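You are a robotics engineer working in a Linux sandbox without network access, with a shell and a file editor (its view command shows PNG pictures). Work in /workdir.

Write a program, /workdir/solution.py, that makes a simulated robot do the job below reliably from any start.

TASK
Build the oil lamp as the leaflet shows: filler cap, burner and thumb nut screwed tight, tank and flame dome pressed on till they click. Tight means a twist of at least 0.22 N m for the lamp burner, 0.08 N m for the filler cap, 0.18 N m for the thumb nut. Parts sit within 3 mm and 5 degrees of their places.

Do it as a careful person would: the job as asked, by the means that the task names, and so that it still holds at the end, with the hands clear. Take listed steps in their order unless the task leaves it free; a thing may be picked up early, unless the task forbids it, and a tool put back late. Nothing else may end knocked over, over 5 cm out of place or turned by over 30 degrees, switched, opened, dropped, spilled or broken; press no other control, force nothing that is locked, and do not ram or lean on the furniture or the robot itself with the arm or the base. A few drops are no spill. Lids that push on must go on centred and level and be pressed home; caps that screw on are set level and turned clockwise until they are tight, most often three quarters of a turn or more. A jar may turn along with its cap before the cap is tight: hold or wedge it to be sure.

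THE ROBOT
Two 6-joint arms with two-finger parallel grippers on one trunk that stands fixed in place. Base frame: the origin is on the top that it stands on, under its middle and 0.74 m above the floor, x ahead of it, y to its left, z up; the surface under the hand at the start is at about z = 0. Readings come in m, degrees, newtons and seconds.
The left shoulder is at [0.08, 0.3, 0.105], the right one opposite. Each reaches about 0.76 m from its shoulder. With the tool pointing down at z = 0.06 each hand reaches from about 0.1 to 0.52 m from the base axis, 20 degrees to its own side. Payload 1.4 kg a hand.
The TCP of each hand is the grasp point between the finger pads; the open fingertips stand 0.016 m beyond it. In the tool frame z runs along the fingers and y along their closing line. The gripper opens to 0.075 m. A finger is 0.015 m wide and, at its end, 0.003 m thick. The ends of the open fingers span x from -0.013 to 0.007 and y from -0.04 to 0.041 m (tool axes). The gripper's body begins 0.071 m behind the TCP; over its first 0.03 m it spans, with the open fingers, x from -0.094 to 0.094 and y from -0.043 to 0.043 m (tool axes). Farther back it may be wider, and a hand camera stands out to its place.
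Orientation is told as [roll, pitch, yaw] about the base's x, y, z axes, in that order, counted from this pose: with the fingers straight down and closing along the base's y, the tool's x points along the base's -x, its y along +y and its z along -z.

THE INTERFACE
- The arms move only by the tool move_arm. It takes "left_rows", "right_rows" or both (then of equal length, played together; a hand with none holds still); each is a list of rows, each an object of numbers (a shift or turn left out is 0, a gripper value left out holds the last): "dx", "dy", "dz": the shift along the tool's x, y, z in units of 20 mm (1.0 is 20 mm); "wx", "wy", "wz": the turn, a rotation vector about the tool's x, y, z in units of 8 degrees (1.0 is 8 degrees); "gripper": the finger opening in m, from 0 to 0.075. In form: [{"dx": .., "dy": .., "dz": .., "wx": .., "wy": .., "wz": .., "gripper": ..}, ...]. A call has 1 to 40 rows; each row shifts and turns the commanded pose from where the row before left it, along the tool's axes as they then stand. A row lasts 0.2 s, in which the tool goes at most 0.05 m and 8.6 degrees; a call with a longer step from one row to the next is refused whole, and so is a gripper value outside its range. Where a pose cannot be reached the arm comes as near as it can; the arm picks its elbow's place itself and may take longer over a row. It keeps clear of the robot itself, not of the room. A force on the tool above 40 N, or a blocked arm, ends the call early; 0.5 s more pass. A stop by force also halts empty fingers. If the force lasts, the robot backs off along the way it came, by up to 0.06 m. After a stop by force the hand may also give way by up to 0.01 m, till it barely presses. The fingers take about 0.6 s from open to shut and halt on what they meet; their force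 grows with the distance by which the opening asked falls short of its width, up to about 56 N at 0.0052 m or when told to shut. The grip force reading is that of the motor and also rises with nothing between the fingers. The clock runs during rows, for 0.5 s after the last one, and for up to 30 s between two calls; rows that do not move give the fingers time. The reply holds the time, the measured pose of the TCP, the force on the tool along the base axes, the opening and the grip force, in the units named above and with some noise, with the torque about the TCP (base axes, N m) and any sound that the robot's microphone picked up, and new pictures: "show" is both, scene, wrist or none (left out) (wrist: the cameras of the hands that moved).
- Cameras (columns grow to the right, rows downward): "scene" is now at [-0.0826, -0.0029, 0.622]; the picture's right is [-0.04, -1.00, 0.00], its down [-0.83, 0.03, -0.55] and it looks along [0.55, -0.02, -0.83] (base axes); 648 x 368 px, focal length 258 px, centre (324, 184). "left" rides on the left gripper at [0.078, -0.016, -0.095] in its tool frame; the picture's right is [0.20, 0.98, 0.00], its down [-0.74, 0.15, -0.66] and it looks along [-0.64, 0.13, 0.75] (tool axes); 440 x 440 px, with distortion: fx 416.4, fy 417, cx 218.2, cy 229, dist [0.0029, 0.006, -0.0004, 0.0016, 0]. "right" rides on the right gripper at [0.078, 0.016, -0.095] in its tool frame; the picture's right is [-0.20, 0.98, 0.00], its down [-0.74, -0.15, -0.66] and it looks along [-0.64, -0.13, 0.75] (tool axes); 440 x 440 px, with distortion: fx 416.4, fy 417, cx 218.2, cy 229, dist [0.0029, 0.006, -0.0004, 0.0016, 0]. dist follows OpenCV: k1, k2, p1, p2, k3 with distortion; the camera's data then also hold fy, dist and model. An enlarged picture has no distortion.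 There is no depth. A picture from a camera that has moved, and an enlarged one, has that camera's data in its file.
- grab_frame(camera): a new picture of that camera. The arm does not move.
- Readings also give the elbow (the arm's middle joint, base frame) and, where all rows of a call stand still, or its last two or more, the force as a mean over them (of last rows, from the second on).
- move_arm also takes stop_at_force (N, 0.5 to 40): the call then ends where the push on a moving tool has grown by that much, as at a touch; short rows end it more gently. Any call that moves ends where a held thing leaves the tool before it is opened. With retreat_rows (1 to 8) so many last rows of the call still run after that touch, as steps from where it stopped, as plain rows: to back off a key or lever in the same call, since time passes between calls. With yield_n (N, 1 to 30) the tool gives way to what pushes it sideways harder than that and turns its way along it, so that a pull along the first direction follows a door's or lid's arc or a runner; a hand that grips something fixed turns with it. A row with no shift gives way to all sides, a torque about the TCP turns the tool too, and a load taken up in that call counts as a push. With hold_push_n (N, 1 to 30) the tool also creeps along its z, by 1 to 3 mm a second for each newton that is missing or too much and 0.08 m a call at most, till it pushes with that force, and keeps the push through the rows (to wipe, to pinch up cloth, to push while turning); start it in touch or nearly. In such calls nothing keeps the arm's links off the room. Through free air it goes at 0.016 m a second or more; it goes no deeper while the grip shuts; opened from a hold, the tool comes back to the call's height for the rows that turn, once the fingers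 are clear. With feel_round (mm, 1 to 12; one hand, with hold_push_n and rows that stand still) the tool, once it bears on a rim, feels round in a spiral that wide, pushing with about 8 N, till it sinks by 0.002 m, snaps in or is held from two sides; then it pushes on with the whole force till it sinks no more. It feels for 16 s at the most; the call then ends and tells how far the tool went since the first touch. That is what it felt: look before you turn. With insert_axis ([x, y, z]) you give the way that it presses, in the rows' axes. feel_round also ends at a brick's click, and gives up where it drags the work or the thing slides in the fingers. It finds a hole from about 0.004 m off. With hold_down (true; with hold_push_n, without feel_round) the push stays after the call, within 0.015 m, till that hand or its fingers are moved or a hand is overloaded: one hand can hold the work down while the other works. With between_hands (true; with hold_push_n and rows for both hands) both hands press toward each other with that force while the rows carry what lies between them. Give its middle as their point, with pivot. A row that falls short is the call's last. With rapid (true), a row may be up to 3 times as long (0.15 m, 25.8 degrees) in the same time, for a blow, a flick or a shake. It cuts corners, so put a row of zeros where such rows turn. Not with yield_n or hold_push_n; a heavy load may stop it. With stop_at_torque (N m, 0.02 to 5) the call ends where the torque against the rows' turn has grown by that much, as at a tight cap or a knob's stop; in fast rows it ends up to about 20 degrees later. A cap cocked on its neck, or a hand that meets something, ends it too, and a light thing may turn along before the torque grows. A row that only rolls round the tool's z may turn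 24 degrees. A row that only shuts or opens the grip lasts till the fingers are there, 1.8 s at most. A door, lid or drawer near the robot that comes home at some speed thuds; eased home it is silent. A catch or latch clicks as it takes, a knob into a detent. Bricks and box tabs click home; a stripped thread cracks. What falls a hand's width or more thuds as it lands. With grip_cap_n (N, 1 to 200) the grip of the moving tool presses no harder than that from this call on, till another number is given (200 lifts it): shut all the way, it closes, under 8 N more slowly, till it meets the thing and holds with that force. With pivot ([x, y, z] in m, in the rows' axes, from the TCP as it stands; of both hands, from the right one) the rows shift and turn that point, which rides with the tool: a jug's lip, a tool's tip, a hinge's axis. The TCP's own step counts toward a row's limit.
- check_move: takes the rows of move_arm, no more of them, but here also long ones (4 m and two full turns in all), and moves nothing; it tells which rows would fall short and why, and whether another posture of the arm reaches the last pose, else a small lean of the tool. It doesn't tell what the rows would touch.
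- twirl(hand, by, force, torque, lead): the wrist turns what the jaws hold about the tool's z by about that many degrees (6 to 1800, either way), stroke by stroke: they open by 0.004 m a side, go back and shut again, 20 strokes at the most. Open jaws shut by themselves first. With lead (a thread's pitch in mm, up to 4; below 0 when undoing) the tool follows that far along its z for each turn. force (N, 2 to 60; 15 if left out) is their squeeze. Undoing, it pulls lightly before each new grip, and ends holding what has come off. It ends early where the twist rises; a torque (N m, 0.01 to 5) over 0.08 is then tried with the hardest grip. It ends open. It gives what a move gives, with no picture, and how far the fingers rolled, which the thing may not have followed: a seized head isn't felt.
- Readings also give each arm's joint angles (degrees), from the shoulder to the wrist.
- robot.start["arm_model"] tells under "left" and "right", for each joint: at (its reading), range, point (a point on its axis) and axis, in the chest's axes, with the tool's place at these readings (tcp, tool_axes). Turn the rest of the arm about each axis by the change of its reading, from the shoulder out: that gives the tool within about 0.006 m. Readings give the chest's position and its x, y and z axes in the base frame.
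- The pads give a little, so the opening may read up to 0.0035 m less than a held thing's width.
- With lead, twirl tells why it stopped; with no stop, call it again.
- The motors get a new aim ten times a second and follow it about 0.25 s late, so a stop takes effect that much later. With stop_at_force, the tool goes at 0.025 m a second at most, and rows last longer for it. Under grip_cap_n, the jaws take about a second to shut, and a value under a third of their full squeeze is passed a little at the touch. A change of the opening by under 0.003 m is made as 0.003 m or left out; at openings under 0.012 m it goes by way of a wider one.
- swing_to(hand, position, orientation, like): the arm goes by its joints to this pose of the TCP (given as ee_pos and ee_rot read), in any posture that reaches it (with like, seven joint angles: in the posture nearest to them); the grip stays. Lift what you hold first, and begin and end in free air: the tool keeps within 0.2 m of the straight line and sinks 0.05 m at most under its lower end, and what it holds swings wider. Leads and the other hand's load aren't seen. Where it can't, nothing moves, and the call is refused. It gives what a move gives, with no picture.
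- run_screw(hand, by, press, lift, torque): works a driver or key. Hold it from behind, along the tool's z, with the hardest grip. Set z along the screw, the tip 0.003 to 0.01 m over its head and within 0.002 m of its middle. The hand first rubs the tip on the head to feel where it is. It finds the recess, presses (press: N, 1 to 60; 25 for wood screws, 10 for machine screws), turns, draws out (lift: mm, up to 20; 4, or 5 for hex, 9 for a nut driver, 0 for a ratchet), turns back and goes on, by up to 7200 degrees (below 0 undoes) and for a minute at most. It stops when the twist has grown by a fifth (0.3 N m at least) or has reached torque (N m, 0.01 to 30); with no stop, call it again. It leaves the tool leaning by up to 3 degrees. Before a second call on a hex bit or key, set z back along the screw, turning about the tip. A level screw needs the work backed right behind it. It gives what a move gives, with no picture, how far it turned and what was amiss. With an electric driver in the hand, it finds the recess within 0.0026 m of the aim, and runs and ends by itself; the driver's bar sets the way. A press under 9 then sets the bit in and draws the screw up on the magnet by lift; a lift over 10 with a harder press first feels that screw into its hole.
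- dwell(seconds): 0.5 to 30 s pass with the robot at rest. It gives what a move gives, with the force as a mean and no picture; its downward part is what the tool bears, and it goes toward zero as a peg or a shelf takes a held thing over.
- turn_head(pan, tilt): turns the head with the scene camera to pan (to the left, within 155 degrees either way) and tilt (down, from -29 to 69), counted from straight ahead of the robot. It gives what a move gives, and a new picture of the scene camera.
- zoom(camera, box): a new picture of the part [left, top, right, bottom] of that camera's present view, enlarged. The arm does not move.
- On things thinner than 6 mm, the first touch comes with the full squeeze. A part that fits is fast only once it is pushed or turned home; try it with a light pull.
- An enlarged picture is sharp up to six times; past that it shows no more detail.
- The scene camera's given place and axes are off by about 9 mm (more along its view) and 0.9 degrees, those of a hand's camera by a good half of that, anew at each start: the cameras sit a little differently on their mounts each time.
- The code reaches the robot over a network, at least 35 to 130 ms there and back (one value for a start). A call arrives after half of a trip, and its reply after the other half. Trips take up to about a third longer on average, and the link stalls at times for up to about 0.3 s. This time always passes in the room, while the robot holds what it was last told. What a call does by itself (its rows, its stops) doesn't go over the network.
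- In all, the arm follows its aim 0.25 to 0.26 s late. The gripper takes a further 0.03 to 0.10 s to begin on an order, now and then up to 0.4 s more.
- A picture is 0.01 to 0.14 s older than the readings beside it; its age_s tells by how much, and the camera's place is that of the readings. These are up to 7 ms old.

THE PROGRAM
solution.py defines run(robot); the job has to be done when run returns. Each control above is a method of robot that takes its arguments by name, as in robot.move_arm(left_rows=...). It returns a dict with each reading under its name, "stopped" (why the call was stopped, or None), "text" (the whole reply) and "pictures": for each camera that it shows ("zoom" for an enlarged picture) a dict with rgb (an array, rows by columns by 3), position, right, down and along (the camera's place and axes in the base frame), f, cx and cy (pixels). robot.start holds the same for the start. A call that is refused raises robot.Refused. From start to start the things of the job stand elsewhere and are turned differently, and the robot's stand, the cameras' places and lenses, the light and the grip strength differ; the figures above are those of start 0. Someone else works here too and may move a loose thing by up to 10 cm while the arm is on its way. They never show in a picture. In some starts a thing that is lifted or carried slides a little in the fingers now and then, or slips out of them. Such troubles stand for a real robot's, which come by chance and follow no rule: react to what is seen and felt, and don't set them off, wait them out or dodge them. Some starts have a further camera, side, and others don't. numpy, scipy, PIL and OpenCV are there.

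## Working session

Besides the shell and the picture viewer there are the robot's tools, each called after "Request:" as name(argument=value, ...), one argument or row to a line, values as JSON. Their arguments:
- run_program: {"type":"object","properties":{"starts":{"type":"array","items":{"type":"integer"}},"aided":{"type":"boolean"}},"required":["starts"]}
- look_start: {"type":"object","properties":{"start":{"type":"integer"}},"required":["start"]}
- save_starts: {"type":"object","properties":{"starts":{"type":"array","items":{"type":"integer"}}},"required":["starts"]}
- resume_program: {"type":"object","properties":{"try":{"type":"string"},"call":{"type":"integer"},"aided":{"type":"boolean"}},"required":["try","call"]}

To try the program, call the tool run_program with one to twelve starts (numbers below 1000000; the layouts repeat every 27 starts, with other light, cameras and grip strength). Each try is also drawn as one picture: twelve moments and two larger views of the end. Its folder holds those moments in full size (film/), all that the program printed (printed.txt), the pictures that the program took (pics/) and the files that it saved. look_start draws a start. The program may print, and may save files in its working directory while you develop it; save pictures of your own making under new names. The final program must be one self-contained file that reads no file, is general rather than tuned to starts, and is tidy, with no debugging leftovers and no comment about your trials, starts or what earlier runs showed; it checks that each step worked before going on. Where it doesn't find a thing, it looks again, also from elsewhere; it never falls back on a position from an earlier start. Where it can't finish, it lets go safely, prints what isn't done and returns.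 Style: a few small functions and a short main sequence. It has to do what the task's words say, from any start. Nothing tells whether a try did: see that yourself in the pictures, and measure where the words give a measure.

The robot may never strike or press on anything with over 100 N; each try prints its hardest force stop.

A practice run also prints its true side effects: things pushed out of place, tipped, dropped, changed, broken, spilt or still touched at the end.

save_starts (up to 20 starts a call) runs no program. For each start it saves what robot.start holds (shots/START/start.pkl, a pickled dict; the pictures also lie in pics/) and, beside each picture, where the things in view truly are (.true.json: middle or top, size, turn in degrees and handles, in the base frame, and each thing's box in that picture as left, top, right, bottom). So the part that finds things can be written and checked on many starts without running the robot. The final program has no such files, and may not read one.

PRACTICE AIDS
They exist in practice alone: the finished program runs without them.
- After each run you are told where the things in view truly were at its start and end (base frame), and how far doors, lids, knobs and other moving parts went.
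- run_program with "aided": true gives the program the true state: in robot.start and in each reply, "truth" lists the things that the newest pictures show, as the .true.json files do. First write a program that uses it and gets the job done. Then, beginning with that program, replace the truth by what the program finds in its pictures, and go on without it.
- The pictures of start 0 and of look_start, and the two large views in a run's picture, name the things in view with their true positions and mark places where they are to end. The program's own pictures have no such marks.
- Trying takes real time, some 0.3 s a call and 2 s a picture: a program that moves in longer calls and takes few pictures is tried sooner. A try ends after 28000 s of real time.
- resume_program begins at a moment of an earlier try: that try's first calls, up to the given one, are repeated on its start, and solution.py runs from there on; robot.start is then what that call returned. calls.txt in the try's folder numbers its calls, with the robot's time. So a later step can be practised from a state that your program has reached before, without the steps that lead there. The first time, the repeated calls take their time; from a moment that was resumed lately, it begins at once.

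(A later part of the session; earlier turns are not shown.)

```bash
cd /workdir; cat src/c_vision.py
```

```text
from b_things import *


# ---------------------------------------------------------------- pictures

class Picture:
    """A picture without distortion from the camera that the Thing `camera` stands for."""

    def __init__(self, camera, data):
        self.camera, self.f, self.centre = camera, float(data["f"]), np.array([data["cx"], data["cy"]], float)
        self.rgb = cv2.GaussianBlur(np.asarray(data["rgb"], np.float32), (0, 0), 0.8)
        self.size = np.array(self.rgb.shape[1::-1])
        grey = self.rgb.mean(2, keepdims=True)
        vivid = 2 * self.rgb - 1.3 * grey
        scale = 0.5 / (cv2.GaussianBlur(grey, (0, 0), 2.5)[..., None] + 40)
        self.slopes = [cv2.Sobel(vivid, -1, *way, ksize=1) * scale for way in ((1, 0), (0, 1))]
        self.faint = 0.012 + 2 * np.median(np.hypot(*map(length, self.slopes)))
        self.maps = {}

    def pixels(self, points):
        return points[..., :2] / np.maximum(points[..., 2:], 1e-3) * self.f + self.centre

    def holds(self, uv, border=2):
        return np.all((uv >= border) & (uv < self.size - border), axis=-1)

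    def read(self, image, uv):
        """The image's values at an array of pixel places."""
        flat = uv.reshape(-1, 2).astype(np.float32)
        rows = np.resize(flat, (len(flat) // 1024 + 1, 1024, 2))
        values = cv2.remap(image, rows, None, cv2.INTER_LINEAR).reshape(-1, *image.shape[2:])
        return values[:len(flat)].reshape(uv.shape[:-1] + image.shape[2:])

    def steps(self, uv, normals, reach):
        """Edges met within reach along each normal: their offsets and strengths (0 to 1)."""
        offsets = np.arange(-reach, reach + 1.0)
        along = normals[:, ::-1] * (1, -1)
        lines = uv[:, None] + offsets[:, None] * normals[:, None]
        gx, gy = (sum(self.read(g, lines + k * along[:, None]) for k in (-2, 0, 2)) / 3 for g in self.slopes)
        nx, ny = normals.T[..., None, None]
        size, askew = length(gx * nx + gy * ny), length(gx * ny - gy * nx)
        before, here, after = size[:, :-2], size[:, 1:-1], size[:, 2:]
        strength = np.maximum(here - 1.5 * askew[:, 1:-1], 0) * ((here > before) & (here >= after))
        fraction = 0.5 * (after - before) / np.maximum(2 * here - before - after, 1e-9)
        return offsets[1:-1] + np.clip(fraction, -0.5, 0.5), strength ** 2 / (strength ** 2 + self.faint ** 2)

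    def grain(self, blur):
        """The direction of the edges near each pixel, as cosine and sine of its double."""
        if blur not in self.maps:
            gx, gy = self.slopes
            xx, yy, xy = (np.sum(a * b, axis=2) for a, b in ((gx, gx), (gy, gy), (gx, gy)))
            pair = np.dstack([xx - yy, 2 * xy]) / (xx + yy + self.faint ** 2)[..., None]
            self.maps[blur] = cv2.GaussianBlur(pair, (0, 0), blur) * np.hypot(1, 0.7 * blur)
        return self.maps[blur]

    def erase(self, uv):
        """Wipes out the edges at these pixels, so that no other thing is matched to them."""
        keep = np.ones(self.rgb.shape[:2], np.float32)
        keep[uv[:, 1].astype(int), uv[:, 0].astype(int)] = 0
        keep = cv2.erode(keep, np.ones((5, 5), np.uint8))[..., None]
        self.slopes, self.maps = [slopes * keep for slopes in self.slopes], {"tints": self.tints()}

    def tints(self):
        """Red against green, green against blue and brightness, all relative to the table's."""
        if "tints" not in self.maps:
            r, g, b = np.log(self.rgb + 8).transpose(2, 0, 1)
            tints = np.dstack([r - g, g - b, (r + g + b) / 3])
            table = (tints[..., 0] > 0) & (tints[..., 1] < -0.06) & (self.rgb.mean(2) > 60)
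            if table.mean() > 0.1 or self.camera.table is None:
                self.camera.table = np.median(tints[table], axis=0) if table.any() else TABLE_TINT
            self.maps["tints"] = tints - self.camera.table.astype(np.float32)
        return self.maps["tints"]

    def likeness(self, colour):
        """How well each pixel suits a colour (0 to 1); a mirror may show any."""
        if colour == "mirror":
            return 1 - 0.4 * self.likeness("table")
        if colour not in self.maps:
            low, high = np.array(COLOURS[colour], np.float32).T
            beyond = np.maximum(np.maximum(low - self.tints(), self.tints() - high), 0) / np.float32([0.04, 0.04, 0.15])
            self.maps[colour] = np.exp(-0.5 * np.sum(beyond ** 2, axis=2))
        return self.maps[colour]


# ---------------------------------------------------------------- what is known

JOINT_OFFSETS = np.radians([1.2, 0.7, 0.7, 2.2, 1.0, 2.5])
JOINT_GIVE = np.radians([0, 0.035, 0.05, 0.55, 0.7, 0])
JOINT_SLACK = np.radians([0.06, 0.06, 0.06, 0.1, 0.1, 0.1])


def doubt(tilt=0.0, yaw=0.0, across=0.0, up=0.0):
    """Standard deviations of a pose, from degrees and mm."""
    return np.r_[np.radians([tilt, tilt, yaw]), np.array([across, across, up]) * MM]


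def skew(v):
    return np.array([[0, -v[2], v[1]], [v[2], 0, -v[0]], [-v[1], v[0], 0]])


class World:
    """The things, and a Kalman filter over the errors of their poses and of the arms' joints."""

    def __init__(self):
        self.things = {}
        self.x = np.zeros(0)
        self.P = np.zeros((0, 0))

    def add(self, thing, size=6):
        thing.slot = slice(len(self.x), len(self.x) + size)
        self.x, self.P = np.pad(self.x, (0, size)), np.pad(self.P, (0, size))
        self.things[thing.name] = thing
        return thing

    def add_hand(self, name, q):
        hand = self.add(Thing(name), 18)
        hand.q = q
        self.forget(hand, np.r_[JOINT_OFFSETS, 0.25 * JOINT_GIVE, JOINT_SLACK])
        self.x[hand.slot][6:12] = JOINT_GIVE
        return hand

    def forget(self, thing, sigma):
        self.x[thing.slot], self.P[thing.slot], self.P[:, thing.slot] = 0, 0, 0
        self.loosen(thing, sigma)

    def loosen(self, thing, sigma):
        self.P[thing.slot, thing.slot] += np.diag(np.square(sigma))

    def put(self, thing, T, sigma, parent=None):
        """The thing is at T in its parent's frame, give or take sigma."""
        thing.parent, thing.local = parent, T
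        self.forget(thing, sigma)

    def hand_over(self, thing, parent, sigma):
        """The thing stays where it is and moves with another parent from now on."""
        self.put(thing, inverse(self.pose(parent)) @ self.pose(thing), sigma, parent)

    def moved(self, hand, q):
        """New readings of an arm: the farther it went, the more its slack has changed."""
        way = np.abs(q - hand.q)
        keep = np.exp(-np.minimum(way, 1) * 0.15 - way.max() / 40)
        slack = np.arange(hand.slot.stop - 6, hand.slot.stop)
        self.x[slack] *= keep
        self.P[slack] *= keep[:, None]
        self.P[:, slack] *= keep
        self.P[slack, slack] += (1 - keep ** 2) * JOINT_SLACK ** 2
        hand.q = q

    def age(self, camera):
        """A little fresh doubt before each picture keeps the filter willing to learn."""
        self.loosen(camera, doubt(0.02, 0.02, 0.04, 0.04))
        if camera.parent:
            self.loosen(camera.parent, np.r_[0.015 * JOINT_OFFSETS, np.zeros(12)])

    def joint_errors(self, hand, q):
        offset, give, slack = self.x[hand.slot].reshape(3, 6)
        return np.degrees(offset + give * weight_torques(hand.name, q) + slack)

    def placed(self):
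        return [thing for thing in self.things.values() if thing.local is not None and thing.known()]

    def pose(self, thing):
        if thing is None:
            return np.eye(4)
        if thing.q is not None:
            return tool_pose(thing.name, thing.q + self.joint_errors(thing, thing.q))
        return self.pose(thing.parent) @ nudged(thing.local, self.x[thing.slot])

    def seen_from(self, other, thing):
        return inverse(self.pose(other)) @ self.pose(thing)

    def twists(self, thing):
        """How each state turns and shifts the thing, about the base's origin."""
        if thing is None:
            return np.zeros((6, len(self.x)))
        J = self.twists(thing.parent)
        if thing.q is not None:
            _, points, axes = chain(thing.name, thing.q + self.joint_errors(thing, thing.q))
            joints = np.vstack([axes.T, np.cross(points, axes).T])
            J[:, thing.slot] = np.hstack([joints, joints * weight_torques(thing.name, thing.q), joints])
        else:
            R = self.pose(thing.parent)[:3, :3]
            J[:, thing.slot] = np.block([[R, 0 * R], [skew(self.pose(thing)[:3, 3]) @ R, R]])
        return J

    def relative_twists(self, other, thing):
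        """The same relative to another thing, in that one's frame."""
        T = inverse(self.pose(other))
        R = T[:3, :3]
        return np.block([[R, 0 * R], [skew(T[:3, 3]) @ R, R]]) @ (self.twists(thing) - self.twists(other))

    def spread(self, other, thing, point):
        """Covariance of a point of the thing, in the other thing's frame."""
        at = carry(self.seen_from(other, thing), point)
        G = np.hstack([-skew(at), np.eye(3)]) @ self.relative_twists(other, thing)
        return G @ self.P @ G.T

    # ------------------------------------------------------------ fitting

    def arms_before(self, camera):
        """Middles (camera frame) and radii of the balls that cover the arms before a camera."""
        balls = np.vstack([arm_balls(hand.name, hand.q + self.joint_errors(hand, hand.q),
                                     hand_balls(hand.name, 0)[2 * len(FINGER_BALLS):])
                           for hand in self.things.values() if hand.q is not None and hand is not camera.parent])
        at = carry(inverse(self.pose(camera)), balls[:, :3])
        return at[at[:, 2] > 0.02], balls[at[:, 2] > 0.02, 3]

    def in_sight(self, picture, points):
        """Which points (camera frame) are in the picture with nothing known before them."""
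        seen = picture.holds(picture.pixels(points), 4) & (points[:, 2] > 0.02)
        for thing in self.placed():
            if thing.mesh and thing.colour != "glass":
                seen[seen] = ~thing.mesh.hides(self.seen_from(picture.camera, thing), points[seen])
        at, radii = self.arms_before(picture.camera)
        before = length(at) < length(points)[:, None]
        return seen & ~np.any(before & (length(np.cross(unit(points)[:, None], at)) < radii), axis=1)

    def edge_points(self, picture, thing, count=400):
        """Visible points on the thing's edges, in its own frame, with their normals in the picture."""
        T = self.seen_from(picture.camera, thing)
        points, normals = edge_points(picture, thing.mesh, T, 8 * count)
        inside = np.flatnonzero(picture.holds(picture.pixels(carry(T, points))))
        inside = inside[::len(inside) // count + 1]
        seen = inside[self.in_sight(picture, carry(T, points[inside]))]
        return points[seen], normals[seen]

    def slide(self, picture, thing):
        """Coarse match: moves the estimate across the picture to where its edges suit best."""
        points, normals = self.edge_points(picture, thing, 200)
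        if len(points) < 12:
            return
        at = carry(self.seen_from(picture.camera, thing), points)
        G = self.relative_twists(picture.camera, thing)
        middle = at.mean(0)
        H = picture.f / middle[2] * np.c_[np.eye(2), -middle[:2] / middle[2]] @ np.c_[-skew(middle), np.eye(3)] @ G
        S = H @ self.P @ H.T + np.eye(2)
        reach = np.minimum(3.5 * np.sqrt(np.diag(S)), 200)
        step = max(1.5, reach.max() / 30)
        shifts = corners(*(np.arange(-(r // step), r // step + 1) * step for r in reach), [0])[:, :2]
        gain = self.P @ H.T @ np.linalg.inv(S)
        twists = shifts @ (G @ gain).T
        uv = picture.pixels(at + np.cross(twists[:, None, :3], at) + twists[:, None, 3:])
        score = match(picture, uv, normals, round(step)) - 0.005 * np.sum(shifts @ np.linalg.inv(S) * shifts, axis=1)
        self.x = self.x + gain @ shifts[np.argmax(score)]

    def refine(self, picture, thing, prior, widths):
        """Pulls the thing's edges onto the picture's, with ever less tolerance; gives their support."""
        points, normals = self.edge_points(picture, thing)
        if len(points) < 25:
            return None
        at = carry(self.seen_from(picture.camera, thing), points)
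        start = picture.pixels(at)
        noise = np.hypot(0.7, 0.2 * MM * picture.f / at[:, 2].mean())
        offsets, strengths = picture.steps(start, normals, int(3 * noise * widths[0]) + 2)
        for width in widths:
            at = carry(self.seen_from(picture.camera, thing), points)
            gaps = offsets - np.sum((picture.pixels(at) - start) * normals, axis=1)[:, None]
            near = strengths * np.exp(-0.5 * (gaps / (noise * width)) ** 2)
            gap, support = np.take_along_axis(gaps, near.argmax(1)[:, None], 1)[:, 0], near.max(1)
            pull = picture.f / at[:, 2:] * np.c_[normals, -np.sum(normals * at[:, :2], axis=1) / at[:, 2]]
            A = np.c_[np.cross(at, pull), pull]
            weights = support / (support + 0.2) * min(1, 40 / len(points)) / (noise ** 2 * max(width, 1))
            G = self.relative_twists(picture.camera, thing)
            information = A.T @ (weights[:, None] * A)
            gain = self.P @ G.T @ np.linalg.inv(np.eye(6) + information @ G @ self.P @ G.T)
            self.x = prior + gain @ A.T @ (weights * (gap + A @ G @ (self.x - prior)))
        return support.mean(), self.P - gain @ information @ G @ self.P

    def fit(self, picture, thing, least=0.45, wide=6.0):
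        """Fits the thing to the picture and keeps the result if it is good; gives its quality."""
        prior, middle = self.x, carry(self.seen_from(picture.camera, thing), thing.mesh.centre)
        if not picture.holds(picture.pixels(middle), -picture.f * thing.mesh.radius / max(middle[2], 0.02)):
            return 0.0
        self.slide(picture, thing)
        for widths in ([wide, wide, 0.7 * wide, 0.5 * wide], [0.5 * wide, 2, 2, 1.5], [1.5, 1, 1, 1]):
            result = self.refine(picture, thing, prior, widths)
            if result is None:
                self.x = prior
                return 0.0
        quality, P = result
        change = self.x - prior
        surprise = change @ np.linalg.pinv(self.P, 1e-10, hermitian=True) @ change
        if quality < least or surprise > 40:
            self.x = prior
            return 0.0
        self.P = (P + P.T) / 2
        return quality

    def refit(self, picture, thing, least, doubts):
        """Fits a thing that may have moved by one of these doubts; a larger one must fit clearly better."""
        saved, best = (self.x, self.P), (0.0, self.x, self.P)
        for sigma in doubts:
            self.x, self.P = saved[0], saved[1].copy()
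            self.loosen(thing, sigma)
            quality = self.fit(picture, thing, least)
            if quality > 1.12 * best[0]:
                best = quality, self.x, self.P
        quality, self.x, self.P = best
        return quality

    def respin(self, picture, thing):
        """The reflector's dish looks alike at every turn: takes the turn at which the sleeve shows best, and tells how well."""
        start, sleeve, options = self.seen_from(thing.parent, thing), Mesh(*SLEEVE), []
        self.x = self.x.copy()
        self.x[thing.slot] = 0
        for angle in range(-60, 61, 5):
            thing.local = start @ DISH @ turn(2, angle) @ inverse(DISH)
            T = self.seen_from(picture.camera, thing)
            points, normals = edge_points(picture, sleeve, T, 150)
            seen = self.in_sight(picture, carry(T, points))
            suits = match(picture, picture.pixels(carry(T, points[seen])), normals[seen], 1.5) if seen.any() else 0
            options.append((np.sqrt(seen.mean()) * (suits - 0.1) - 0.02 * bool(angle) - abs(angle) / 1500, angle, thing.local))
        score, angle, thing.local = max(options, key=lambda option: option[0])
        if angle:
            self.loosen(thing, doubt(3, 3, 1, 1))
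            self.fit(picture, thing, 0.2)
        return score

    # ------------------------------------------------------------ searching

    def showing(self, picture, thing):
        """Pixels that show the thing, and which share they are of all that it turns to the camera."""
        T = self.seen_from(picture.camera, thing)
        points = carry(T, thing.mesh.samples(150, inverse(T)[:3, 3]))
        seen = self.in_sight(picture, points)
        return picture.pixels(points[seen]), seen.sum() / max(np.sum(~thing.mesh.hides(T, points)), 1)

    def colour_share(self, picture, thing):
        """How much of the thing shows with the colour that it should have."""
        uv, share = self.showing(picture, thing)
        return picture.read(picture.likeness(thing.colour), uv).mean() * min(share / 0.6, 1) if len(uv) else 0.0

    def covered(self, picture):
        """Mask of the pixels that show the arms or a known thing on which nothing lies."""
        mask = np.zeros(picture.rgb.shape[:2], np.uint8)
        for at, radius in zip(*self.arms_before(picture.camera)):
            cv2.circle(mask, picture.pixels(at).astype(int).tolist(), int(picture.f * radius * length(at) / at[2] ** 2), 1, -1)
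        for thing in self.placed():
            if thing.mesh and thing.name != "rack":
                points = carry(self.seen_from(picture.camera, thing), thing.mesh.points)
                for face in thing.mesh.faces[np.all(points[thing.mesh.faces, 2] > 0.02, axis=1)]:
                    cv2.fillConvexPoly(mask, picture.pixels(points[face]).astype(np.int32), 1)
        return cv2.dilate(mask, np.ones((7, 7), np.uint8))

    def explain(self, picture, thing):
        """Takes a known thing's edges out of the picture."""
        points = self.edge_points(picture, thing, int(8000 * thing.mesh.radius) + 300)[0]
        picture.erase(picture.pixels(carry(self.seen_from(picture.camera, thing), points)))

    def guesses(self, picture, thing, rests, spots, step):
        """Scores and poses, best first, of the thing lying in one of the rests at one of the spots."""
        view = inverse(self.pose(picture.camera))
        mesh, likeness, fresh = thing.mesh, picture.likeness(thing.colour), 1 - np.float32(0.6) * self.covered(picture)
        middles = carry(view, spots + carry(rests[0], mesh.centre))
        if not len(spots) or middles[:, 2].max() < 0.03:
            return []
        scale = picture.f / np.median(middles[middles[:, 2] > 0.03, 2])
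        nearby = cv2.blur(likeness, (int(1.2 * mesh.radius * scale) + 1,) * 2)
        spots = spots[(picture.read(nearby, picture.pixels(middles)) > 0.06) & (middles[:, 2] > 0.03)]
        cell = np.unique(spots // (0.16 * picture.f / scale), axis=0, return_inverse=True)[1].ravel()
        found = []
        for group, rest in itertools.product([spots[cell == c] for c in np.unique(cell)], rests):
            T = view @ shift(*group.mean(0)) @ rest
            eye, moves = inverse(T)[:3, 3], (group - group.mean(0))[:, None] @ view[:3, :3].T
            inside = carry(T, mesh.samples(40, eye))
            colour = picture.read(likeness, picture.pixels(inside[~mesh.hides(T, inside)] + moves)).mean(1)
            good = np.flatnonzero(colour > max(0.12, 0.5 * colour.max()))
            if len(good):
                points, normals = edge_points(picture, mesh, T, 120)
                seen = ~mesh.hides(T, carry(T, points))
                uv = picture.pixels(carry(T, points[seen]) + moves[good])
                score = match(picture, uv, normals[seen], int(np.ceil(0.7 * step * scale))) + 0.3 * colour[good]
                score *= picture.read(fresh, uv).mean(1)
                found.append((score.max(), shift(*group[good[score.argmax()]]) @ rest))
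        return sorted(found, key=lambda guess: -guess[0])

    def search(self, picture, thing, rests, spots, step, doubt_of, tries):
        """Tries the best guesses in turn; gives the merit and the fitted pose of each."""
        saved = self.x.copy(), self.P.copy(), thing.parent, thing.local
        tried, results = [], []
        for _, T in self.guesses(picture, thing, rests, spots, step):
            if len(tried) < tries and all(apart(thing.mesh, T, other) > 0.3 * thing.mesh.radius for other in tried):
                tried.append(T)
                self.put(thing, T, doubt_of(thing, T))
                quality = self.fit(picture, thing, 0.2)
                if quality > 0.35 and thing.name == "reflector":
                    quality += self.respin(picture, thing)
                if quality and plausible(thing.mesh, T, self.pose(thing)):
                    results.append((quality * (0.4 + 0.6 * self.colour_share(picture, thing)), self.pose(thing)))
                self.x, self.P, thing.parent, thing.local = saved[0].copy(), saved[1].copy(), *saved[2:]
        return sorted(results, key=lambda result: -result[0])


def apart(mesh, A, B):
    """How far the mesh's points lie apart in two poses, on average."""
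    return length(carry(A, mesh.points[::7]) - carry(B, mesh.points[::7])).mean()


def plausible(mesh, guess, fitted):
    """Whether a fitted pose still rests about as the guess did."""
    sunk = carry(guess, mesh.points)[:, 2].min() - carry(fitted, mesh.points)[:, 2].min()
    return abs(sunk) < 0.012 and length(guess[2, :3] - fitted[2, :3]) < 0.3


def edge_points(picture, mesh, T, count):
    """Points on the edges of a mesh posed at T before the camera, and their normals in the picture."""
    edges, fractions = mesh.outline(inverse(T)[:3, 3], count)
    a, b = mesh.points[mesh.edges[edges].T]
    along = unit(picture.pixels(carry(T, b)) - picture.pixels(carry(T, a)))
    return a + fractions[:, None] * (b - a), along[:, ::-1] * (1, -1)


def match(picture, uv, normals, blur):
    """How well edges with these normals suit the picture, for each set of pixel places."""
    nx, ny = normals.T
    return np.mean(np.minimum(np.sum(picture.read(picture.grain(blur), uv) * np.c_[nx * nx - ny * ny, 2 * nx * ny],
                                     axis=-1), 0.8), axis=-1)
```

```bash
cd /workdir; cat src/d_arm.py
```

```text
from c_vision import *


# ---------------------------------------------------------------- keeping clear

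LEVERS = np.radians([0.5, 0.5, 0.45, 0.28, 0.22, 0.16])
PARKED = np.array([0.0, -25, 70, 45, 90, 0])
TABLE = block((-2000, 2000), (-2000, 2000), (-100, 0))
RANDOM = np.random.default_rng(0)


class Obstacles:
    """The table's block and those of some things, as they stand in the world or else in their own frames."""

    def __init__(self, world, things):
        blocks = [(thing, world.pose(thing) @ T if world else T, *rest) for thing in things for T, *rest in thing.blocks]
        self.owners, poses, halves, rounded = zip((None, *TABLE), *blocks)
        self.views = np.array([inverse(T) for T in poses])
        self.halves, self.rounded = np.array(halves)[:, None], np.array(rounded)

    def gaps(self, points):
        """The distance of each block from each point."""
        at = points @ self.views[:, :3, :3].swapaxes(1, 2) + self.views[:, None, :3, 3]
        at[self.rounded, :, 0], at[self.rounded, :, 1] = length(at[self.rounded, :, :2]), 0
        beyond = np.abs(at) - self.halves
        return length(np.maximum(beyond, 0)) + np.minimum(beyond.max(2), 0)


class Room:
    """What an arm must keep clear of; its fingers and load may come close to the near things."""

    def __init__(self, arm, gap=None, near=(), but=(), loaded=True):
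        world, other = arm.world, arm.other
        self.arm = arm
        self.obstacles = Obstacles(world, [thing for thing in world.placed() if thing is not arm.load and thing not in but])
        self.others = arm_balls(other.name, PARKED if other in but else other.joints(), hand_balls(other.name, other.gap))
        self.balls = hand_balls(arm.name, arm.gap if gap is None else gap)
        if arm.load and loaded:
            points = carry(world.seen_from(arm.hand, arm.load), arm.load.mesh.samples(50))
            self.balls = np.vstack([np.c_[points, np.zeros(50)], self.balls])
        tips = np.arange(len(self.balls) + 2 + len(LINK_BALLS)) < len(self.balls) - len(BODY_BALLS) - len(STALK_BALLS)
        self.lenient = np.array([owner in near for owner in self.obstacles.owners])[:, None] & tips
        self.lenient[[owner is world.things["trunk"] for owner in self.obstacles.owners], -len(LINK_BALLS):2 - len(LINK_BALLS)] = True

    def clearance(self, q):
        balls = arm_balls(self.arm.name, q, self.balls)
        at, radii = balls[:, :3], balls[:, 3]
        gaps = self.obstacles.gaps(at) - radii
        others = cdist(at, self.others[:, :3]) - radii[:, None] - self.others[:, 3]
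        upper = slice(-len(LINK_BALLS), 3 - len(LINK_BALLS))
        own = cdist(at[:len(self.balls)], at[upper]) - radii[:len(self.balls), None] - radii[upper]
        wrist = length(at[-1, :2] - base_of(self.arm.name)[:2]) - 0.07
        return min(np.where(self.lenient & (gaps > -MM), 1, gaps).min(), others.min() - 0.018, 3 * own.min(), 3 * wrist)

    def ease(self, *poses, scale=1):
        """How easily the tool takes these poses (0 to 15); -inf if it cannot take one."""
        joints = [joints_for(self.arm.name, T) for T in poses]
        room = min(joint_room(self.arm.readings(q)) for q in joints)
        clearance = min(self.clearance(q) for q in joints) / scale if room > 4 else 0
        return min(clearance / 0.002, 10.0) + min(room / 4, 5.0) if clearance > 0.004 else -np.inf


class Router:
    """Finds a way between two postures that keeps a margin, or less where the ends force it."""

    def __init__(self, room, start, goal, margin):
        self.room, self.ends, self.margin = room, np.array([start, goal]), margin
        self.tight = np.array([room.clearance(q) for q in self.ends]) - 2 * MM

    def reach(self, a, b):
        """The farthest posture on the straight way from a to b."""
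        way, done, share = np.abs(b - a) @ LEVERS, 0.0, 0.0
        while done < 1:
            q = a + share * (b - a)
            needed = min(self.margin, np.min(self.tight + 0.15 * length((self.ends - q) * LEVERS)))
            spare = self.room.clearance(q) - needed
            if spare < 0:
                return a + done * (b - a)
            done, share = share, min(1.0, share + (spare + 0.008) / max(way, 1e-6))
        return b

    def sample(self):
        """A posture near the straight way, drawn more or less toward the parked one."""
        q = self.ends[0] + RANDOM.random() * (self.ends[1] - self.ends[0])
        q = q + RANDOM.random() ** 2 * (PARKED - q) * (0, 1, 1, 1, 1, 0) + RANDOM.normal(0, (10, 8, 10, 15, 10, 20))
        return np.clip(q, LOWEST + 6, HIGHEST - 6)

    def way(self, attempts=400):
        start, goal = self.ends
        trees = [[[start]], [[goal]]]
        for attempt in range(attempts):
            self.margin *= 0.6 if attempt % 100 == 99 else 1
            target = self.sample() if attempt else goal
            for tree in trees if attempt % 2 == 0 else trees[::-1]:
                branch = min(tree, key=lambda branch: length((branch[-1] - target) * LEVERS))
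                target = self.reach(branch[-1], target)
                tree.append(branch + [target])
            if trees[0][-1][-1] is trees[1][-1][-1]:
                return self.shortened(trees[0][-1] + trees[1][-1][-2::-1])
        return None

    def shortened(self, path):
        for rounds in range(3):
            if rounds:
                path = [q for a, b in zip(path, path[1:]) for q in (a, (2 * a + b) / 3, (a + 2 * b) / 3)] + path[-1:]
            kept, i = path[:1], 0
            while i < len(path) - 1:
                i = next(j for j in range(len(path) - 1, i, -1) if j == i + 1 or self.reach(path[i], path[j]) is path[j])
                kept.append(path[i])
            path = kept
        return path


# ---------------------------------------------------------------- an arm

DEAD_BAND = np.array([0.08, 0.15, 0.0, 0.45, 0.5, 0.45])
ROW_UNITS = np.repeat([np.radians(8), 0.02], 3)
OPEN = 0.075
STIFFNESS = 3000.0


class Arm:
    """Moves one arm to true poses, allowing for the errors and the friction of its joints."""

    def __init__(self, shop, name):
        self.shop, self.world, self.name = shop, shop.world, name
        start = shop.robot.start
        self.aim = pose_of(start[name + "_ee_pos"], start[name + "_ee_rot"])
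        self.hand = self.world.add_hand(name, joints_for(name, self.aim))
        self.camera, self.fingers = self.world.add(Thing(name + " camera")), self.world.add(Thing(name + " fingers"))
        self.camera.lens = lens_of(name, start["pictures"][name])
        self.world.put(self.camera, inverse(self.aim) @ camera_pose(start["pictures"][name]), doubt(0.5, 0.5, 4, 4), self.hand)
        self.world.put(self.fingers, np.eye(4), doubt(), self.hand)
        self.way, self.gap = np.zeros(6), -1.0
        self.load = self.choice = self.other = None
        self.read(start)

    def read(self, reply):
        self.world.moved(self.hand, joints_for(self.name, pose_of(reply[self.name + "_ee_pos"], reply[self.name + "_ee_rot"])))
        if abs(reply[self.name + "_finger_gap"] - self.gap) > 0.15 * MM:
            self.gap = reply[self.name + "_finger_gap"]
            self.fingers.mesh = finger_mesh(self.gap)

    def pose(self):
        return self.world.pose(self.hand)

    def joints(self):
        return self.hand.q + self.world.joint_errors(self.hand, self.hand.q)

    def readings(self, q):
        return q - self.world.joint_errors(self.hand, q) if np.isfinite(q[0]) else q

    def resting_aim(self):
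        """The commanded pose at which the arm would stand as it does, pressing on nothing."""
        return tool_pose(self.name, self.hand.q + DEAD_BAND * self.way)

    def play(self, aims, **options):
        """Commands these poses, a row each; the reply's "stopped" also tells of a row that fell short."""
        for first in range(0, len(aims), 40):
            rows = []
            for aim in aims[first:first + 40]:
                step = between(np.eye(4), inverse(self.aim) @ aim) / ROW_UNITS
                rows.append(dict(zip(("wx", "wy", "wz", "dx", "dy", "dz"), step.tolist())))
                self.aim = aim
            reply = self.shop.call("move_arm", **{self.name + "_rows": rows}, **options)
            if reply["stopped"] or "out of reach" in reply["text"]:
                self.aim = self.resting_aim()
                return dict(reply, stopped=reply["stopped"] or "out of reach")
        return reply

    def follow(self, path, rest=2, **options):
        """Goes through true postures, with each joint led by its dead band."""
        aims, last = [self.aim], self.hand.q
        for q in map(self.readings, path):
            if joint_room(q) < -1.5:
                raise Trouble("a pose is out of reach")
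            turning = (np.abs(q - last) > 0.12) | ((q - last) * self.way > 0)
            self.way, last = np.where(turning, np.sign(q - last), self.way), np.where(turning, q, last)
            aims += straight(aims[-1], tool_pose(self.name, q + DEAD_BAND * self.way), 0.045, 8.0)
        return self.play(aims[1:] + aims[-1:] * rest, **options)

    def move(self, path, trust=1.0, **options):
        """Follows a path through free air, and takes the place reached as the new reckoning."""
        reply = self.follow(path, **options)
        self.aim = nudged(self.aim, trust * between(self.aim, self.resting_aim()))
        if reply["stopped"]:
            raise Trouble(f"the {self.name} arm was stopped: {reply['stopped']}")

    def relax(self):
        """Stops pressing."""
        self.play(straight(self.aim, self.resting_aim()))

    def feel_down(self, reach, force):
        """Presses down and feels round for a hole, then stops pressing."""
        axis = -self.pose()[2, :3]
        reply = self.play([self.aim] * 2, hold_push_n=force, feel_round=reach, insert_axis=axis.tolist())
        self.aim = shift(z=-reply[self.name + "_wrist_force"][2] / STIFFNESS) @ self.resting_aim()
        self.relax()

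    def line(self, T, step=0.01):
        return [joints_for(self.name, pose) for pose in straight(self.pose(), T, step)]

    def glide(self, T, **options):
        self.move(self.line(T), **options)

    def travel(self, q, margin=0.02):
        """Goes to a posture round whatever is in the way."""
        if joint_room(self.readings(q)) < 0:
            raise Trouble("a pose is out of reach")
        way = Router(Room(self), self.joints(), q, margin).way()
        if not way:
            raise Trouble(f"no free way for the {self.name} arm")
        self.go_along(way)

    def go_along(self, way):
        """Goes through these postures, with a halt at each."""
        path = []
        for a, b in zip(way, way[1:]):
            rows = int(length((b - a) * LEVERS) / (0.025 if self.load else 0.04)) + 2
            path += [a + (b - a) * (1 - np.cos(np.pi * (i + 1) / rows)) / 2 for i in range(rows)]
        if len(path) > 14:
            self.move(path[:-6])
        self.move(path[-6 * (len(path) > 14):])

    def settle(self, T, within, point=(0, 0, 0), upward=1.0, tries=5):
        """Corrects till a point that rides with the tool is in place; the wrist moves only if it must."""
        for attempt in range(tries):
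            q, wanted = self.joints(), joints_for(self.name, T)
            wrist = np.abs(wanted - q)[3:] > 0.8 + 0.5 * attempt
            if not wrist.any() and length((carry(T, point) - carry(self.pose(), point)) * (1, 1, upward)) < within:
                return
            q[3:] = np.where(wrist, wanted[3:], q[3:])
            for _ in range(2):
                pose, joints, axes = chain(self.name, q)
                at = carry(pose, point)
                q[:3] += np.degrees(np.linalg.solve(np.cross(axes[:3], at - joints[:3]).T, carry(T, point) - at))
            self.move([q], trust=0.6)

    def grip(self, gap, force=200):
        self.shop.call("move_arm", **{self.name + "_rows": [{"gripper": float(min(gap, OPEN))}]}, grip_cap_n=force)

    def rise(self):
        """Leaves the start pose straight upward, leaning out as far as the wrist needs."""
        T = self.pose()
        outward = turn(2, SIDE[self.name] * self.joints()[0])
        axis = outward[:3, 1]
        heights = np.linspace(T[2, 3], 0.3, 9)[1:]
        self.move([joints_for(self.name, nudged(T, np.r_[-axis * max(z - 0.14, 0) * 4.9, 0, 0, z - T[2, 3]])) for z in heights])


def lens_of(name, data):
    """A camera's name, focal length, centre and picture size."""
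    return name, data["f"], np.array([data["cx"], data["cy"]]), np.array(np.shape(data["rgb"])[1::-1])
```

```bash
cd /workdir; cat src/e_shop.py
```

```text
from d_arm import *


# ---------------------------------------------------------------- looking

UPRIGHT, LYING, INVERTED = (0, 0), (90, 0), (180, 0)
RESTS = {  # tilt and roll of the ways in which a part may lie, the usual one first
    **dict.fromkeys(("cap", "collar", "dome", "nut"), (UPRIGHT, LYING, INVERTED)),
    **dict.fromkeys(("leaflet", "stand", "rack", "tank", "washer"), (UPRIGHT,)),
    "burner": (UPRIGHT, LYING, (118, 0)), "wick": (LYING,), "chimney": (UPRIGHT, (80, 0), (99, 0), INVERTED),
    "reflector": ((52, 0), (90, 46.6), (90, -46.6), LYING, (-90, 0)),
}
ANGULAR = ("leaflet", "stand", "tank", "rack", "reflector")
HOLDERS = {"wick": corners([0], [0], [8]), "washer": corners(range(40, 101, 4), range(-20, 21, 4), (9, 18)),
           "reflector": corners([-80], [25], [69])}
SLIDES = [doubt(0.3, 0.3, 0.2, 0.2), np.r_[np.radians([2, 10, 2]), 0.005, 0.0005, 0.005]]
LEAST_FIT = {"glass": 0.25}
LEAST_MERIT = {"glass": 0.2, "mirror": 0.42}


def grid(step, xs=(-0.04, 0.74), ys=(-0.76, 0.76)):
    return corners(np.arange(*xs, step), np.arange(*ys, step), [0])


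def resting(thing, rest, yaw):
    """The thing's pose when it lies on the origin in that way."""
    T = turn(2, yaw) @ turn(0, -rest[0]) @ turn(2, rest[1])
    x, y, _ = carry(T, thing.mesh.centre) * (rest != UPRIGHT)
    return shift(-x, -y, -carry(T, thing.mesh.points)[:, 2].min()) @ T


def poses_of(thing, rest):
    yaws = range(0, 360, 10) if thing.name in ANGULAR else range(0, 360, 15) if rest[0] % 180 else [0]
    return [resting(thing, rest, yaw) for yaw in yaws]


def doubt_lying(thing, T):
    """How far off a guess of a thing that lies on something may be."""
    if thing.name in ("leaflet", "reflector", "washer") or lean(T) % 180 > 1 or T[2, 3] > 0.005:
        return doubt(2 if thing.name == "leaflet" else 7, 7, 8, 7 if thing.name == "washer" else 4)
    return doubt(0.1, 6 * (thing.name in ANGULAR), 8, 0.2)


class Shop:
    """The robot with its arms and cameras, and all that it has seen."""

    def __init__(self, robot):
        self.robot, self.world = robot, World()
        self.things = {thing.name: self.world.add(thing) for thing in make_things()}
        self.world.put(self.world.add(make_trunk()), np.eye(4), doubt())
        self.head, self.top = self.world.add(Thing("scene")), self.world.add(Thing("table top"))
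        self.arms = [Arm(self, name) for name in SIDE]
        self.arms[0].other, self.arms[1].other = self.arms[::-1]
        self.troubles, self.clicks, self.grasps = 0, 0, []

    def call(self, control, **arguments):
        reply = getattr(self.robot, control)(**arguments)
        for arm in self.arms:
            arm.read(reply)
        self.clicks += bool(re.search(r"heard:.*(snap|click)", reply["text"]))
        return reply

    def zoom(self, camera, low, high):
        box = [int(round(v)) for v in (*low, *high)]
        return self.robot.zoom(camera=camera.lens[0], box=box)["pictures"]["zoom"]

    def close_up(self, camera, point, radius):
        """An enlarged picture of what lies within the radius round a point."""
        _, f, centre, size = camera.lens
        at = carry(inverse(self.world.pose(camera)), point)
        half = size / size.min() * np.clip(f * radius / max(at[2], 0.02), size.min() / 10, size.min() / 2 - 1)
        middle = np.clip(at[:2] / max(at[2], 0.02) * f + centre, half, size - half)
        self.world.age(camera)
        return Picture(camera, self.zoom(camera, middle - half, middle + half))

    def overview(self, pan=0, tilt=55):
        """The head's whole view, pieced together from enlarged pictures."""
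        data = self.call("turn_head", pan=pan, tilt=tilt)["pictures"]["scene"]
        self.head.lens = _, f, centre, size = lens_of("scene", data)
        self.world.put(self.head, camera_pose(data), doubt(0.9, 0.9, 8, 8))
        f, centre, whole = 2.8 * f, 2.8 * centre, np.zeros((*(2.8 * size[::-1]).astype(int), 3), np.float32)
        for corner in itertools.product((0, 0.32, 0.64), repeat=2):
            (x0, y0), (x1, y1) = np.int32(size * corner), np.int32(size * np.add(corner, 0.36))
            tile = self.zoom(self.head, (x0, y0), (x1, y1))
            gain = np.mean(data["rgb"][y0:y1, x0:x1], axis=(0, 1)) / np.mean(tile["rgb"], axis=(0, 1))
            k = f / tile["f"]
            M = np.array([[k, 0, centre[0] - k * tile["cx"]], [0, k, centre[1] - k * tile["cy"]]])
            cv2.warpAffine(np.float32(tile["rgb"] * gain), M, whole.shape[1::-1], whole, borderMode=cv2.BORDER_TRANSPARENT)
        return Picture(self.head, {"rgb": whole, "f": f, "cx": centre[0], "cy": centre[1]})

    def fit(self, picture, thing, wanted=False):
        """Fits a thing; one in a hand may have slid, and a loose one that is wanted may have been nudged."""
        doubts = [doubt()]
        if any(thing is arm.load for arm in self.arms):
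            doubts = SLIDES
        elif wanted and thing.parent is None and thing.name != "rack":
            doubts += [0.6 * doubt_lying(thing, thing.local)]
        return self.world.refit(picture, thing, LEAST_FIT.get(thing.colour, 0.38), doubts)

    def in_view(self):
        """The things whose places are known well enough to be fitted."""
        return [thing for thing in self.things.values() if thing.known() and thing.name != "leaflet"]

    def look(self, arm, point, radius, things=()):
        """Fits these things and all others in a hand's view; tells which of them were seen."""
        picture = self.close_up(arm.camera, point, radius)
        order = [arm.fingers, *things, *(thing for thing in self.in_view() if thing not in things)]
        return [thing for thing in order if self.fit(picture, thing, thing in things)]

    # ------------------------------------------------------------ finding

    def floors(self, spots, thing):
        """The spots raised onto the stand, the tank or the rack where one of these lies under them."""
        spots = spots.copy()
        for under in (self.things[name] for name in ("stand", "rack", "tank")):
            if under.known() and thing.name not in ANGULAR[:4]:
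                T, half, _ = under.blocks[0]
                T = self.world.pose(under) @ T
                inside = np.all(np.abs(carry(inverse(T), spots)[:, :2]) < half[:2], axis=1)
                spots[inside, 2] = T[2, 3] + half[2]
        return spots

    def places(self, thing, spots):
        """Poses and spots where the thing may be, the likelier ones first, each with its weight."""
        rack = self.things["rack"]
        if rack.known() and thing.name in HOLDERS:
            holder = carry(self.world.pose(rack), HOLDERS[thing.name] * MM)
            yield poses_of(thing, UPRIGHT), holder, 1
            near = length(spots - holder[0]) < 0.25
            if thing.name == "reflector" and near.sum() < 0.5 * len(spots):
                yield from itertools.islice(self.places(thing, spots[near]), 1, None)
        for rest in RESTS[thing.name]:
            yield poses_of(thing, rest), spots, 1 if rest == RESTS[thing.name][0] else 0.85

    def find(self, picture, thing, around=None):
        """Searches the picture for a thing: all over the table till it is plainly found, or round a point in every pose."""
        step, best, thing.local = 0.007 if thing.name in ANGULAR else 0.004, (0, None), None
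        spots, least = self.floors(grid(step), thing), LEAST_MERIT.get(thing.colour, 0.3)
        if around is not None:
            spots = spots[length((spots - around)[:, :2]) < 0.16]
        others = Obstacles(self.world, [other for other in self.in_view() if other.parent is None and other.name != "rack"])
        for poses, spots, weight in self.places(thing, spots):
            found = self.world.search(picture, thing, poses, spots, step, doubt_lying, 16 if thing.colour == "mirror" else 8)
            found = [(weight * merit, T) for merit, T in found
                     if np.mean(others.gaps(carry(T, thing.mesh.samples(100)))[1:].min(0, initial=1) < -3 * MM) < 0.08]
            best = max([best, *found], key=lambda result: result[0])
            if best[0] > 1.3 * least and around is None:
                break
        if best[0] > least:
            self.world.put(thing, best[1], doubt_lying(thing, best[1]))
            self.world.fit(picture, thing, 0.2)
            self.world.explain(picture, thing)
        return thing.known()

    def missing(self):
        return [thing for thing in self.things.values() if thing.local is None]

    def measure_top(self, picture):
        """Finds the table's edges, and keeps the arms from going past the far three."""
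        T = self.world.pose(self.things["rack"])
        spots = carry(T, grid(0.01, (-1.2, 1.2), (-1.2, 0.6)))
        at = carry(inverse(self.world.pose(self.head)), spots)
        table = cv2.erode(picture.likeness("table"), np.ones((7, 7), np.uint8))
        on = carry(inverse(T), spots[(picture.read(table, picture.pixels(at)) > 0.5) & (at[:, 2] > 0.2)]) / MM
        (left, front, _), (right, back, _) = np.percentile(on, (0.1, 99.9), axis=0)
        self.top.blocks = [block(xs, ys, (-100, 1500)) for xs, ys in (
            ((left - 500, left - 100), (front + 300, back)), ((right + 10, right + 500), (front, back)),
            ((left, right), (back + 10, back + 500)))]
        self.top.edges = np.array([(left, front), (right, back)]) * MM
        self.world.put(self.top, np.eye(4), doubt(), self.things["rack"])

    def viewpoints(self, room, point, distances, hidden=(), worth=lambda way: 0):
        """Postures from which a hand's camera has a good view of the point, each with its merit and the arm."""
        arm, sight = room.arm, Obstacles(self.world, [thing for thing in self.world.placed() if thing not in hidden])
        eye, ray = arm.camera.local[:3, 3], unit(arm.camera.local[:3, 2] + (0.12, 0, 0.1))
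        outward = heading(point - base_of(arm.name))
        for yaw, tilt, distance in itertools.product(range(-105, 106, 15), range(-30, 51, 10), distances):
            T = turn(2, outward + yaw) @ turn(1, -tilt) @ DOWN
            way = T[:3, :3] @ ray
            T[:3, 3] = point - distance * way - T[:3, :3] @ eye
            ease = room.ease(T, scale=2)
            if ease > 5:
                line = point - np.arange(0.04, distance, 0.015)[:, None] * way
                clear = min(sight.gaps(line)[1:].min(), (cdist(line, room.others[:, :3]) - room.others[:, 3]).min())
                merit = ease + min(clear, 0.025) / 0.002 + worth(way) + RANDOM.normal(0, 0.3 + min(self.troubles, 2))
                yield merit, arm, joints_for(arm.name, T)

    def turn_to(self, viewpoints, alone=True):
        """Takes an arm to the best viewpoint to which there is a way, and tells which arm."""
        failed = []
        for _, arm, q in sorted(viewpoints, key=lambda viewpoint: -viewpoint[0]):
            if len(failed) < 8 and all(length((q - other) * LEVERS) > 0.15 for other in failed):
                self.park(*[arm.other] * alone)
                way = Router(Room(arm), arm.joints(), q, 0.03).way(80)
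                if way:
                    arm.go_along(way)
                    return arm
                failed.append(q)

    def park(self, *arms):
        for arm in arms:
            if length((arm.joints() - PARKED) * LEVERS) > 0.05:
                arm.travel(PARKED)

    def review(self, picture, around=None, doubtful=()):
        """Confirms the loose things that a picture should show and searches it for the others; gives those that are gone."""
        lost = {}
        for thing in self.in_view():
            if thing.known() and thing.parent is None and thing.name != "rack" and self.shows(picture, thing):
                if thing in doubtful or not self.fit(picture, thing, True):
                    lost[thing], thing.local = self.world.pose(thing), None
        self.explain(picture)
        for thing in self.missing():
            self.find(picture, thing, lost[thing][:3, 3] if thing in lost and around is not None else around)
        return {thing: T for thing, T in lost.items() if not thing.known()}

    def survey(self):
        """Clears the head's view of the table and reviews that."""
        self.park(*self.arms)
        picture = self.overview()
        self.take_bearings(picture)
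        self.review(picture)
        if not self.top.known() and self.things["rack"].known():
            self.measure_top(picture)

    def peer(self, arm, point, doubtful=()):
        """Reviews a hand's whole view, and the head's if something is gone; tells whether it gave bearings."""
        picture = self.close_up(arm.camera, point, 1.0)
        agreed = self.take_bearings(picture)
        gone = self.review(picture, point, doubtful)
        for thing, T in gone.items():
            self.world.put(thing, T, doubt_lying(thing, T))
        if gone:
            self.survey()
        return agreed

    def inspect(self, thing):
        """Looks at a loose thing and its neighbours from the side; if in doubt it is found afresh."""
        T = self.world.pose(thing)
        middle, views = carry(T, thing.mesh.centre), []
        for arm in self.arms:
            def worth(way):
                _, behind, above = -way @ T[:3, :3]
                angle = min(behind + 0.3, 0) + 0.5 * above if thing.name == "reflector" else -abs(way[2] + 0.7)
                return 10 * angle - 15 * length(middle - base_of(arm.name))

            views += self.viewpoints(Room(arm, but=[arm.other]), middle, (0.24, 0.3, 0.36), [thing], worth)
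        arm = self.turn_to(views)
        if arm:
            self.peer(arm, middle, [thing] if self.troubles or lean(T) > 15 else [])

    def shows(self, picture, thing):
        """Whether much of the thing would show in the picture, and large enough."""
        near = picture.camera is self.head or length(self.world.seen_from(picture.camera, thing)[:3, 3]) < 0.45
        return near and self.world.showing(picture, thing)[1] > 0.5

    def take_bearings(self, picture):
        """Fits the things in a hand's view, starting from the one that most others agree with."""
        world, things = self.world, self.in_view()
        saved = world.x, world.P
        results = [(0.55, *saved)]
        for first in things:
            if self.fit(picture, first):
                results.append((sum(self.fit(picture, thing) for thing in things if thing is not first), world.x, world.P))
            world.x, world.P = saved
        agreement, world.x, world.P = max(results, key=lambda result: result[0])
        return agreement > 0.55

    def scan(self, arm, needed=0):
        """Looks over the table with a hand till nothing is missing and so many views have given bearings."""
        for x, y in ((0.32, 0.05), (0.36, 0.28), (0.2, 0.15), (0.45, 0.1), (0.45, 0.52), (0.2, 0.5), (0.3, -0.1), (0.58, 0.3)):
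            point = np.array([x, -SIDE[arm.name] * y, 0])
            views = self.viewpoints(Room(arm), point, (0.32, 0.38, 0.44), worth=lambda way: -8 * way[2])
            if (needed > 0 or self.missing()) and self.turn_to(views):
                needed -= self.peer(arm, point)
        self.park(arm)

    def explain(self, picture):
        for thing in self.world.placed():
            if thing.mesh:
                self.world.explain(picture, thing)

    def get_ready(self):
        """Measures each hand's camera against its fingers, clears the view and looks round."""
        for arm in self.arms:
            for gap in (0.02, OPEN):
                arm.grip(gap)
                self.look(arm, arm.pose()[:3, 3], 1.0)
            arm.rise()
        self.survey()
        for arm in self.arms:
            self.scan(arm, 3)
```

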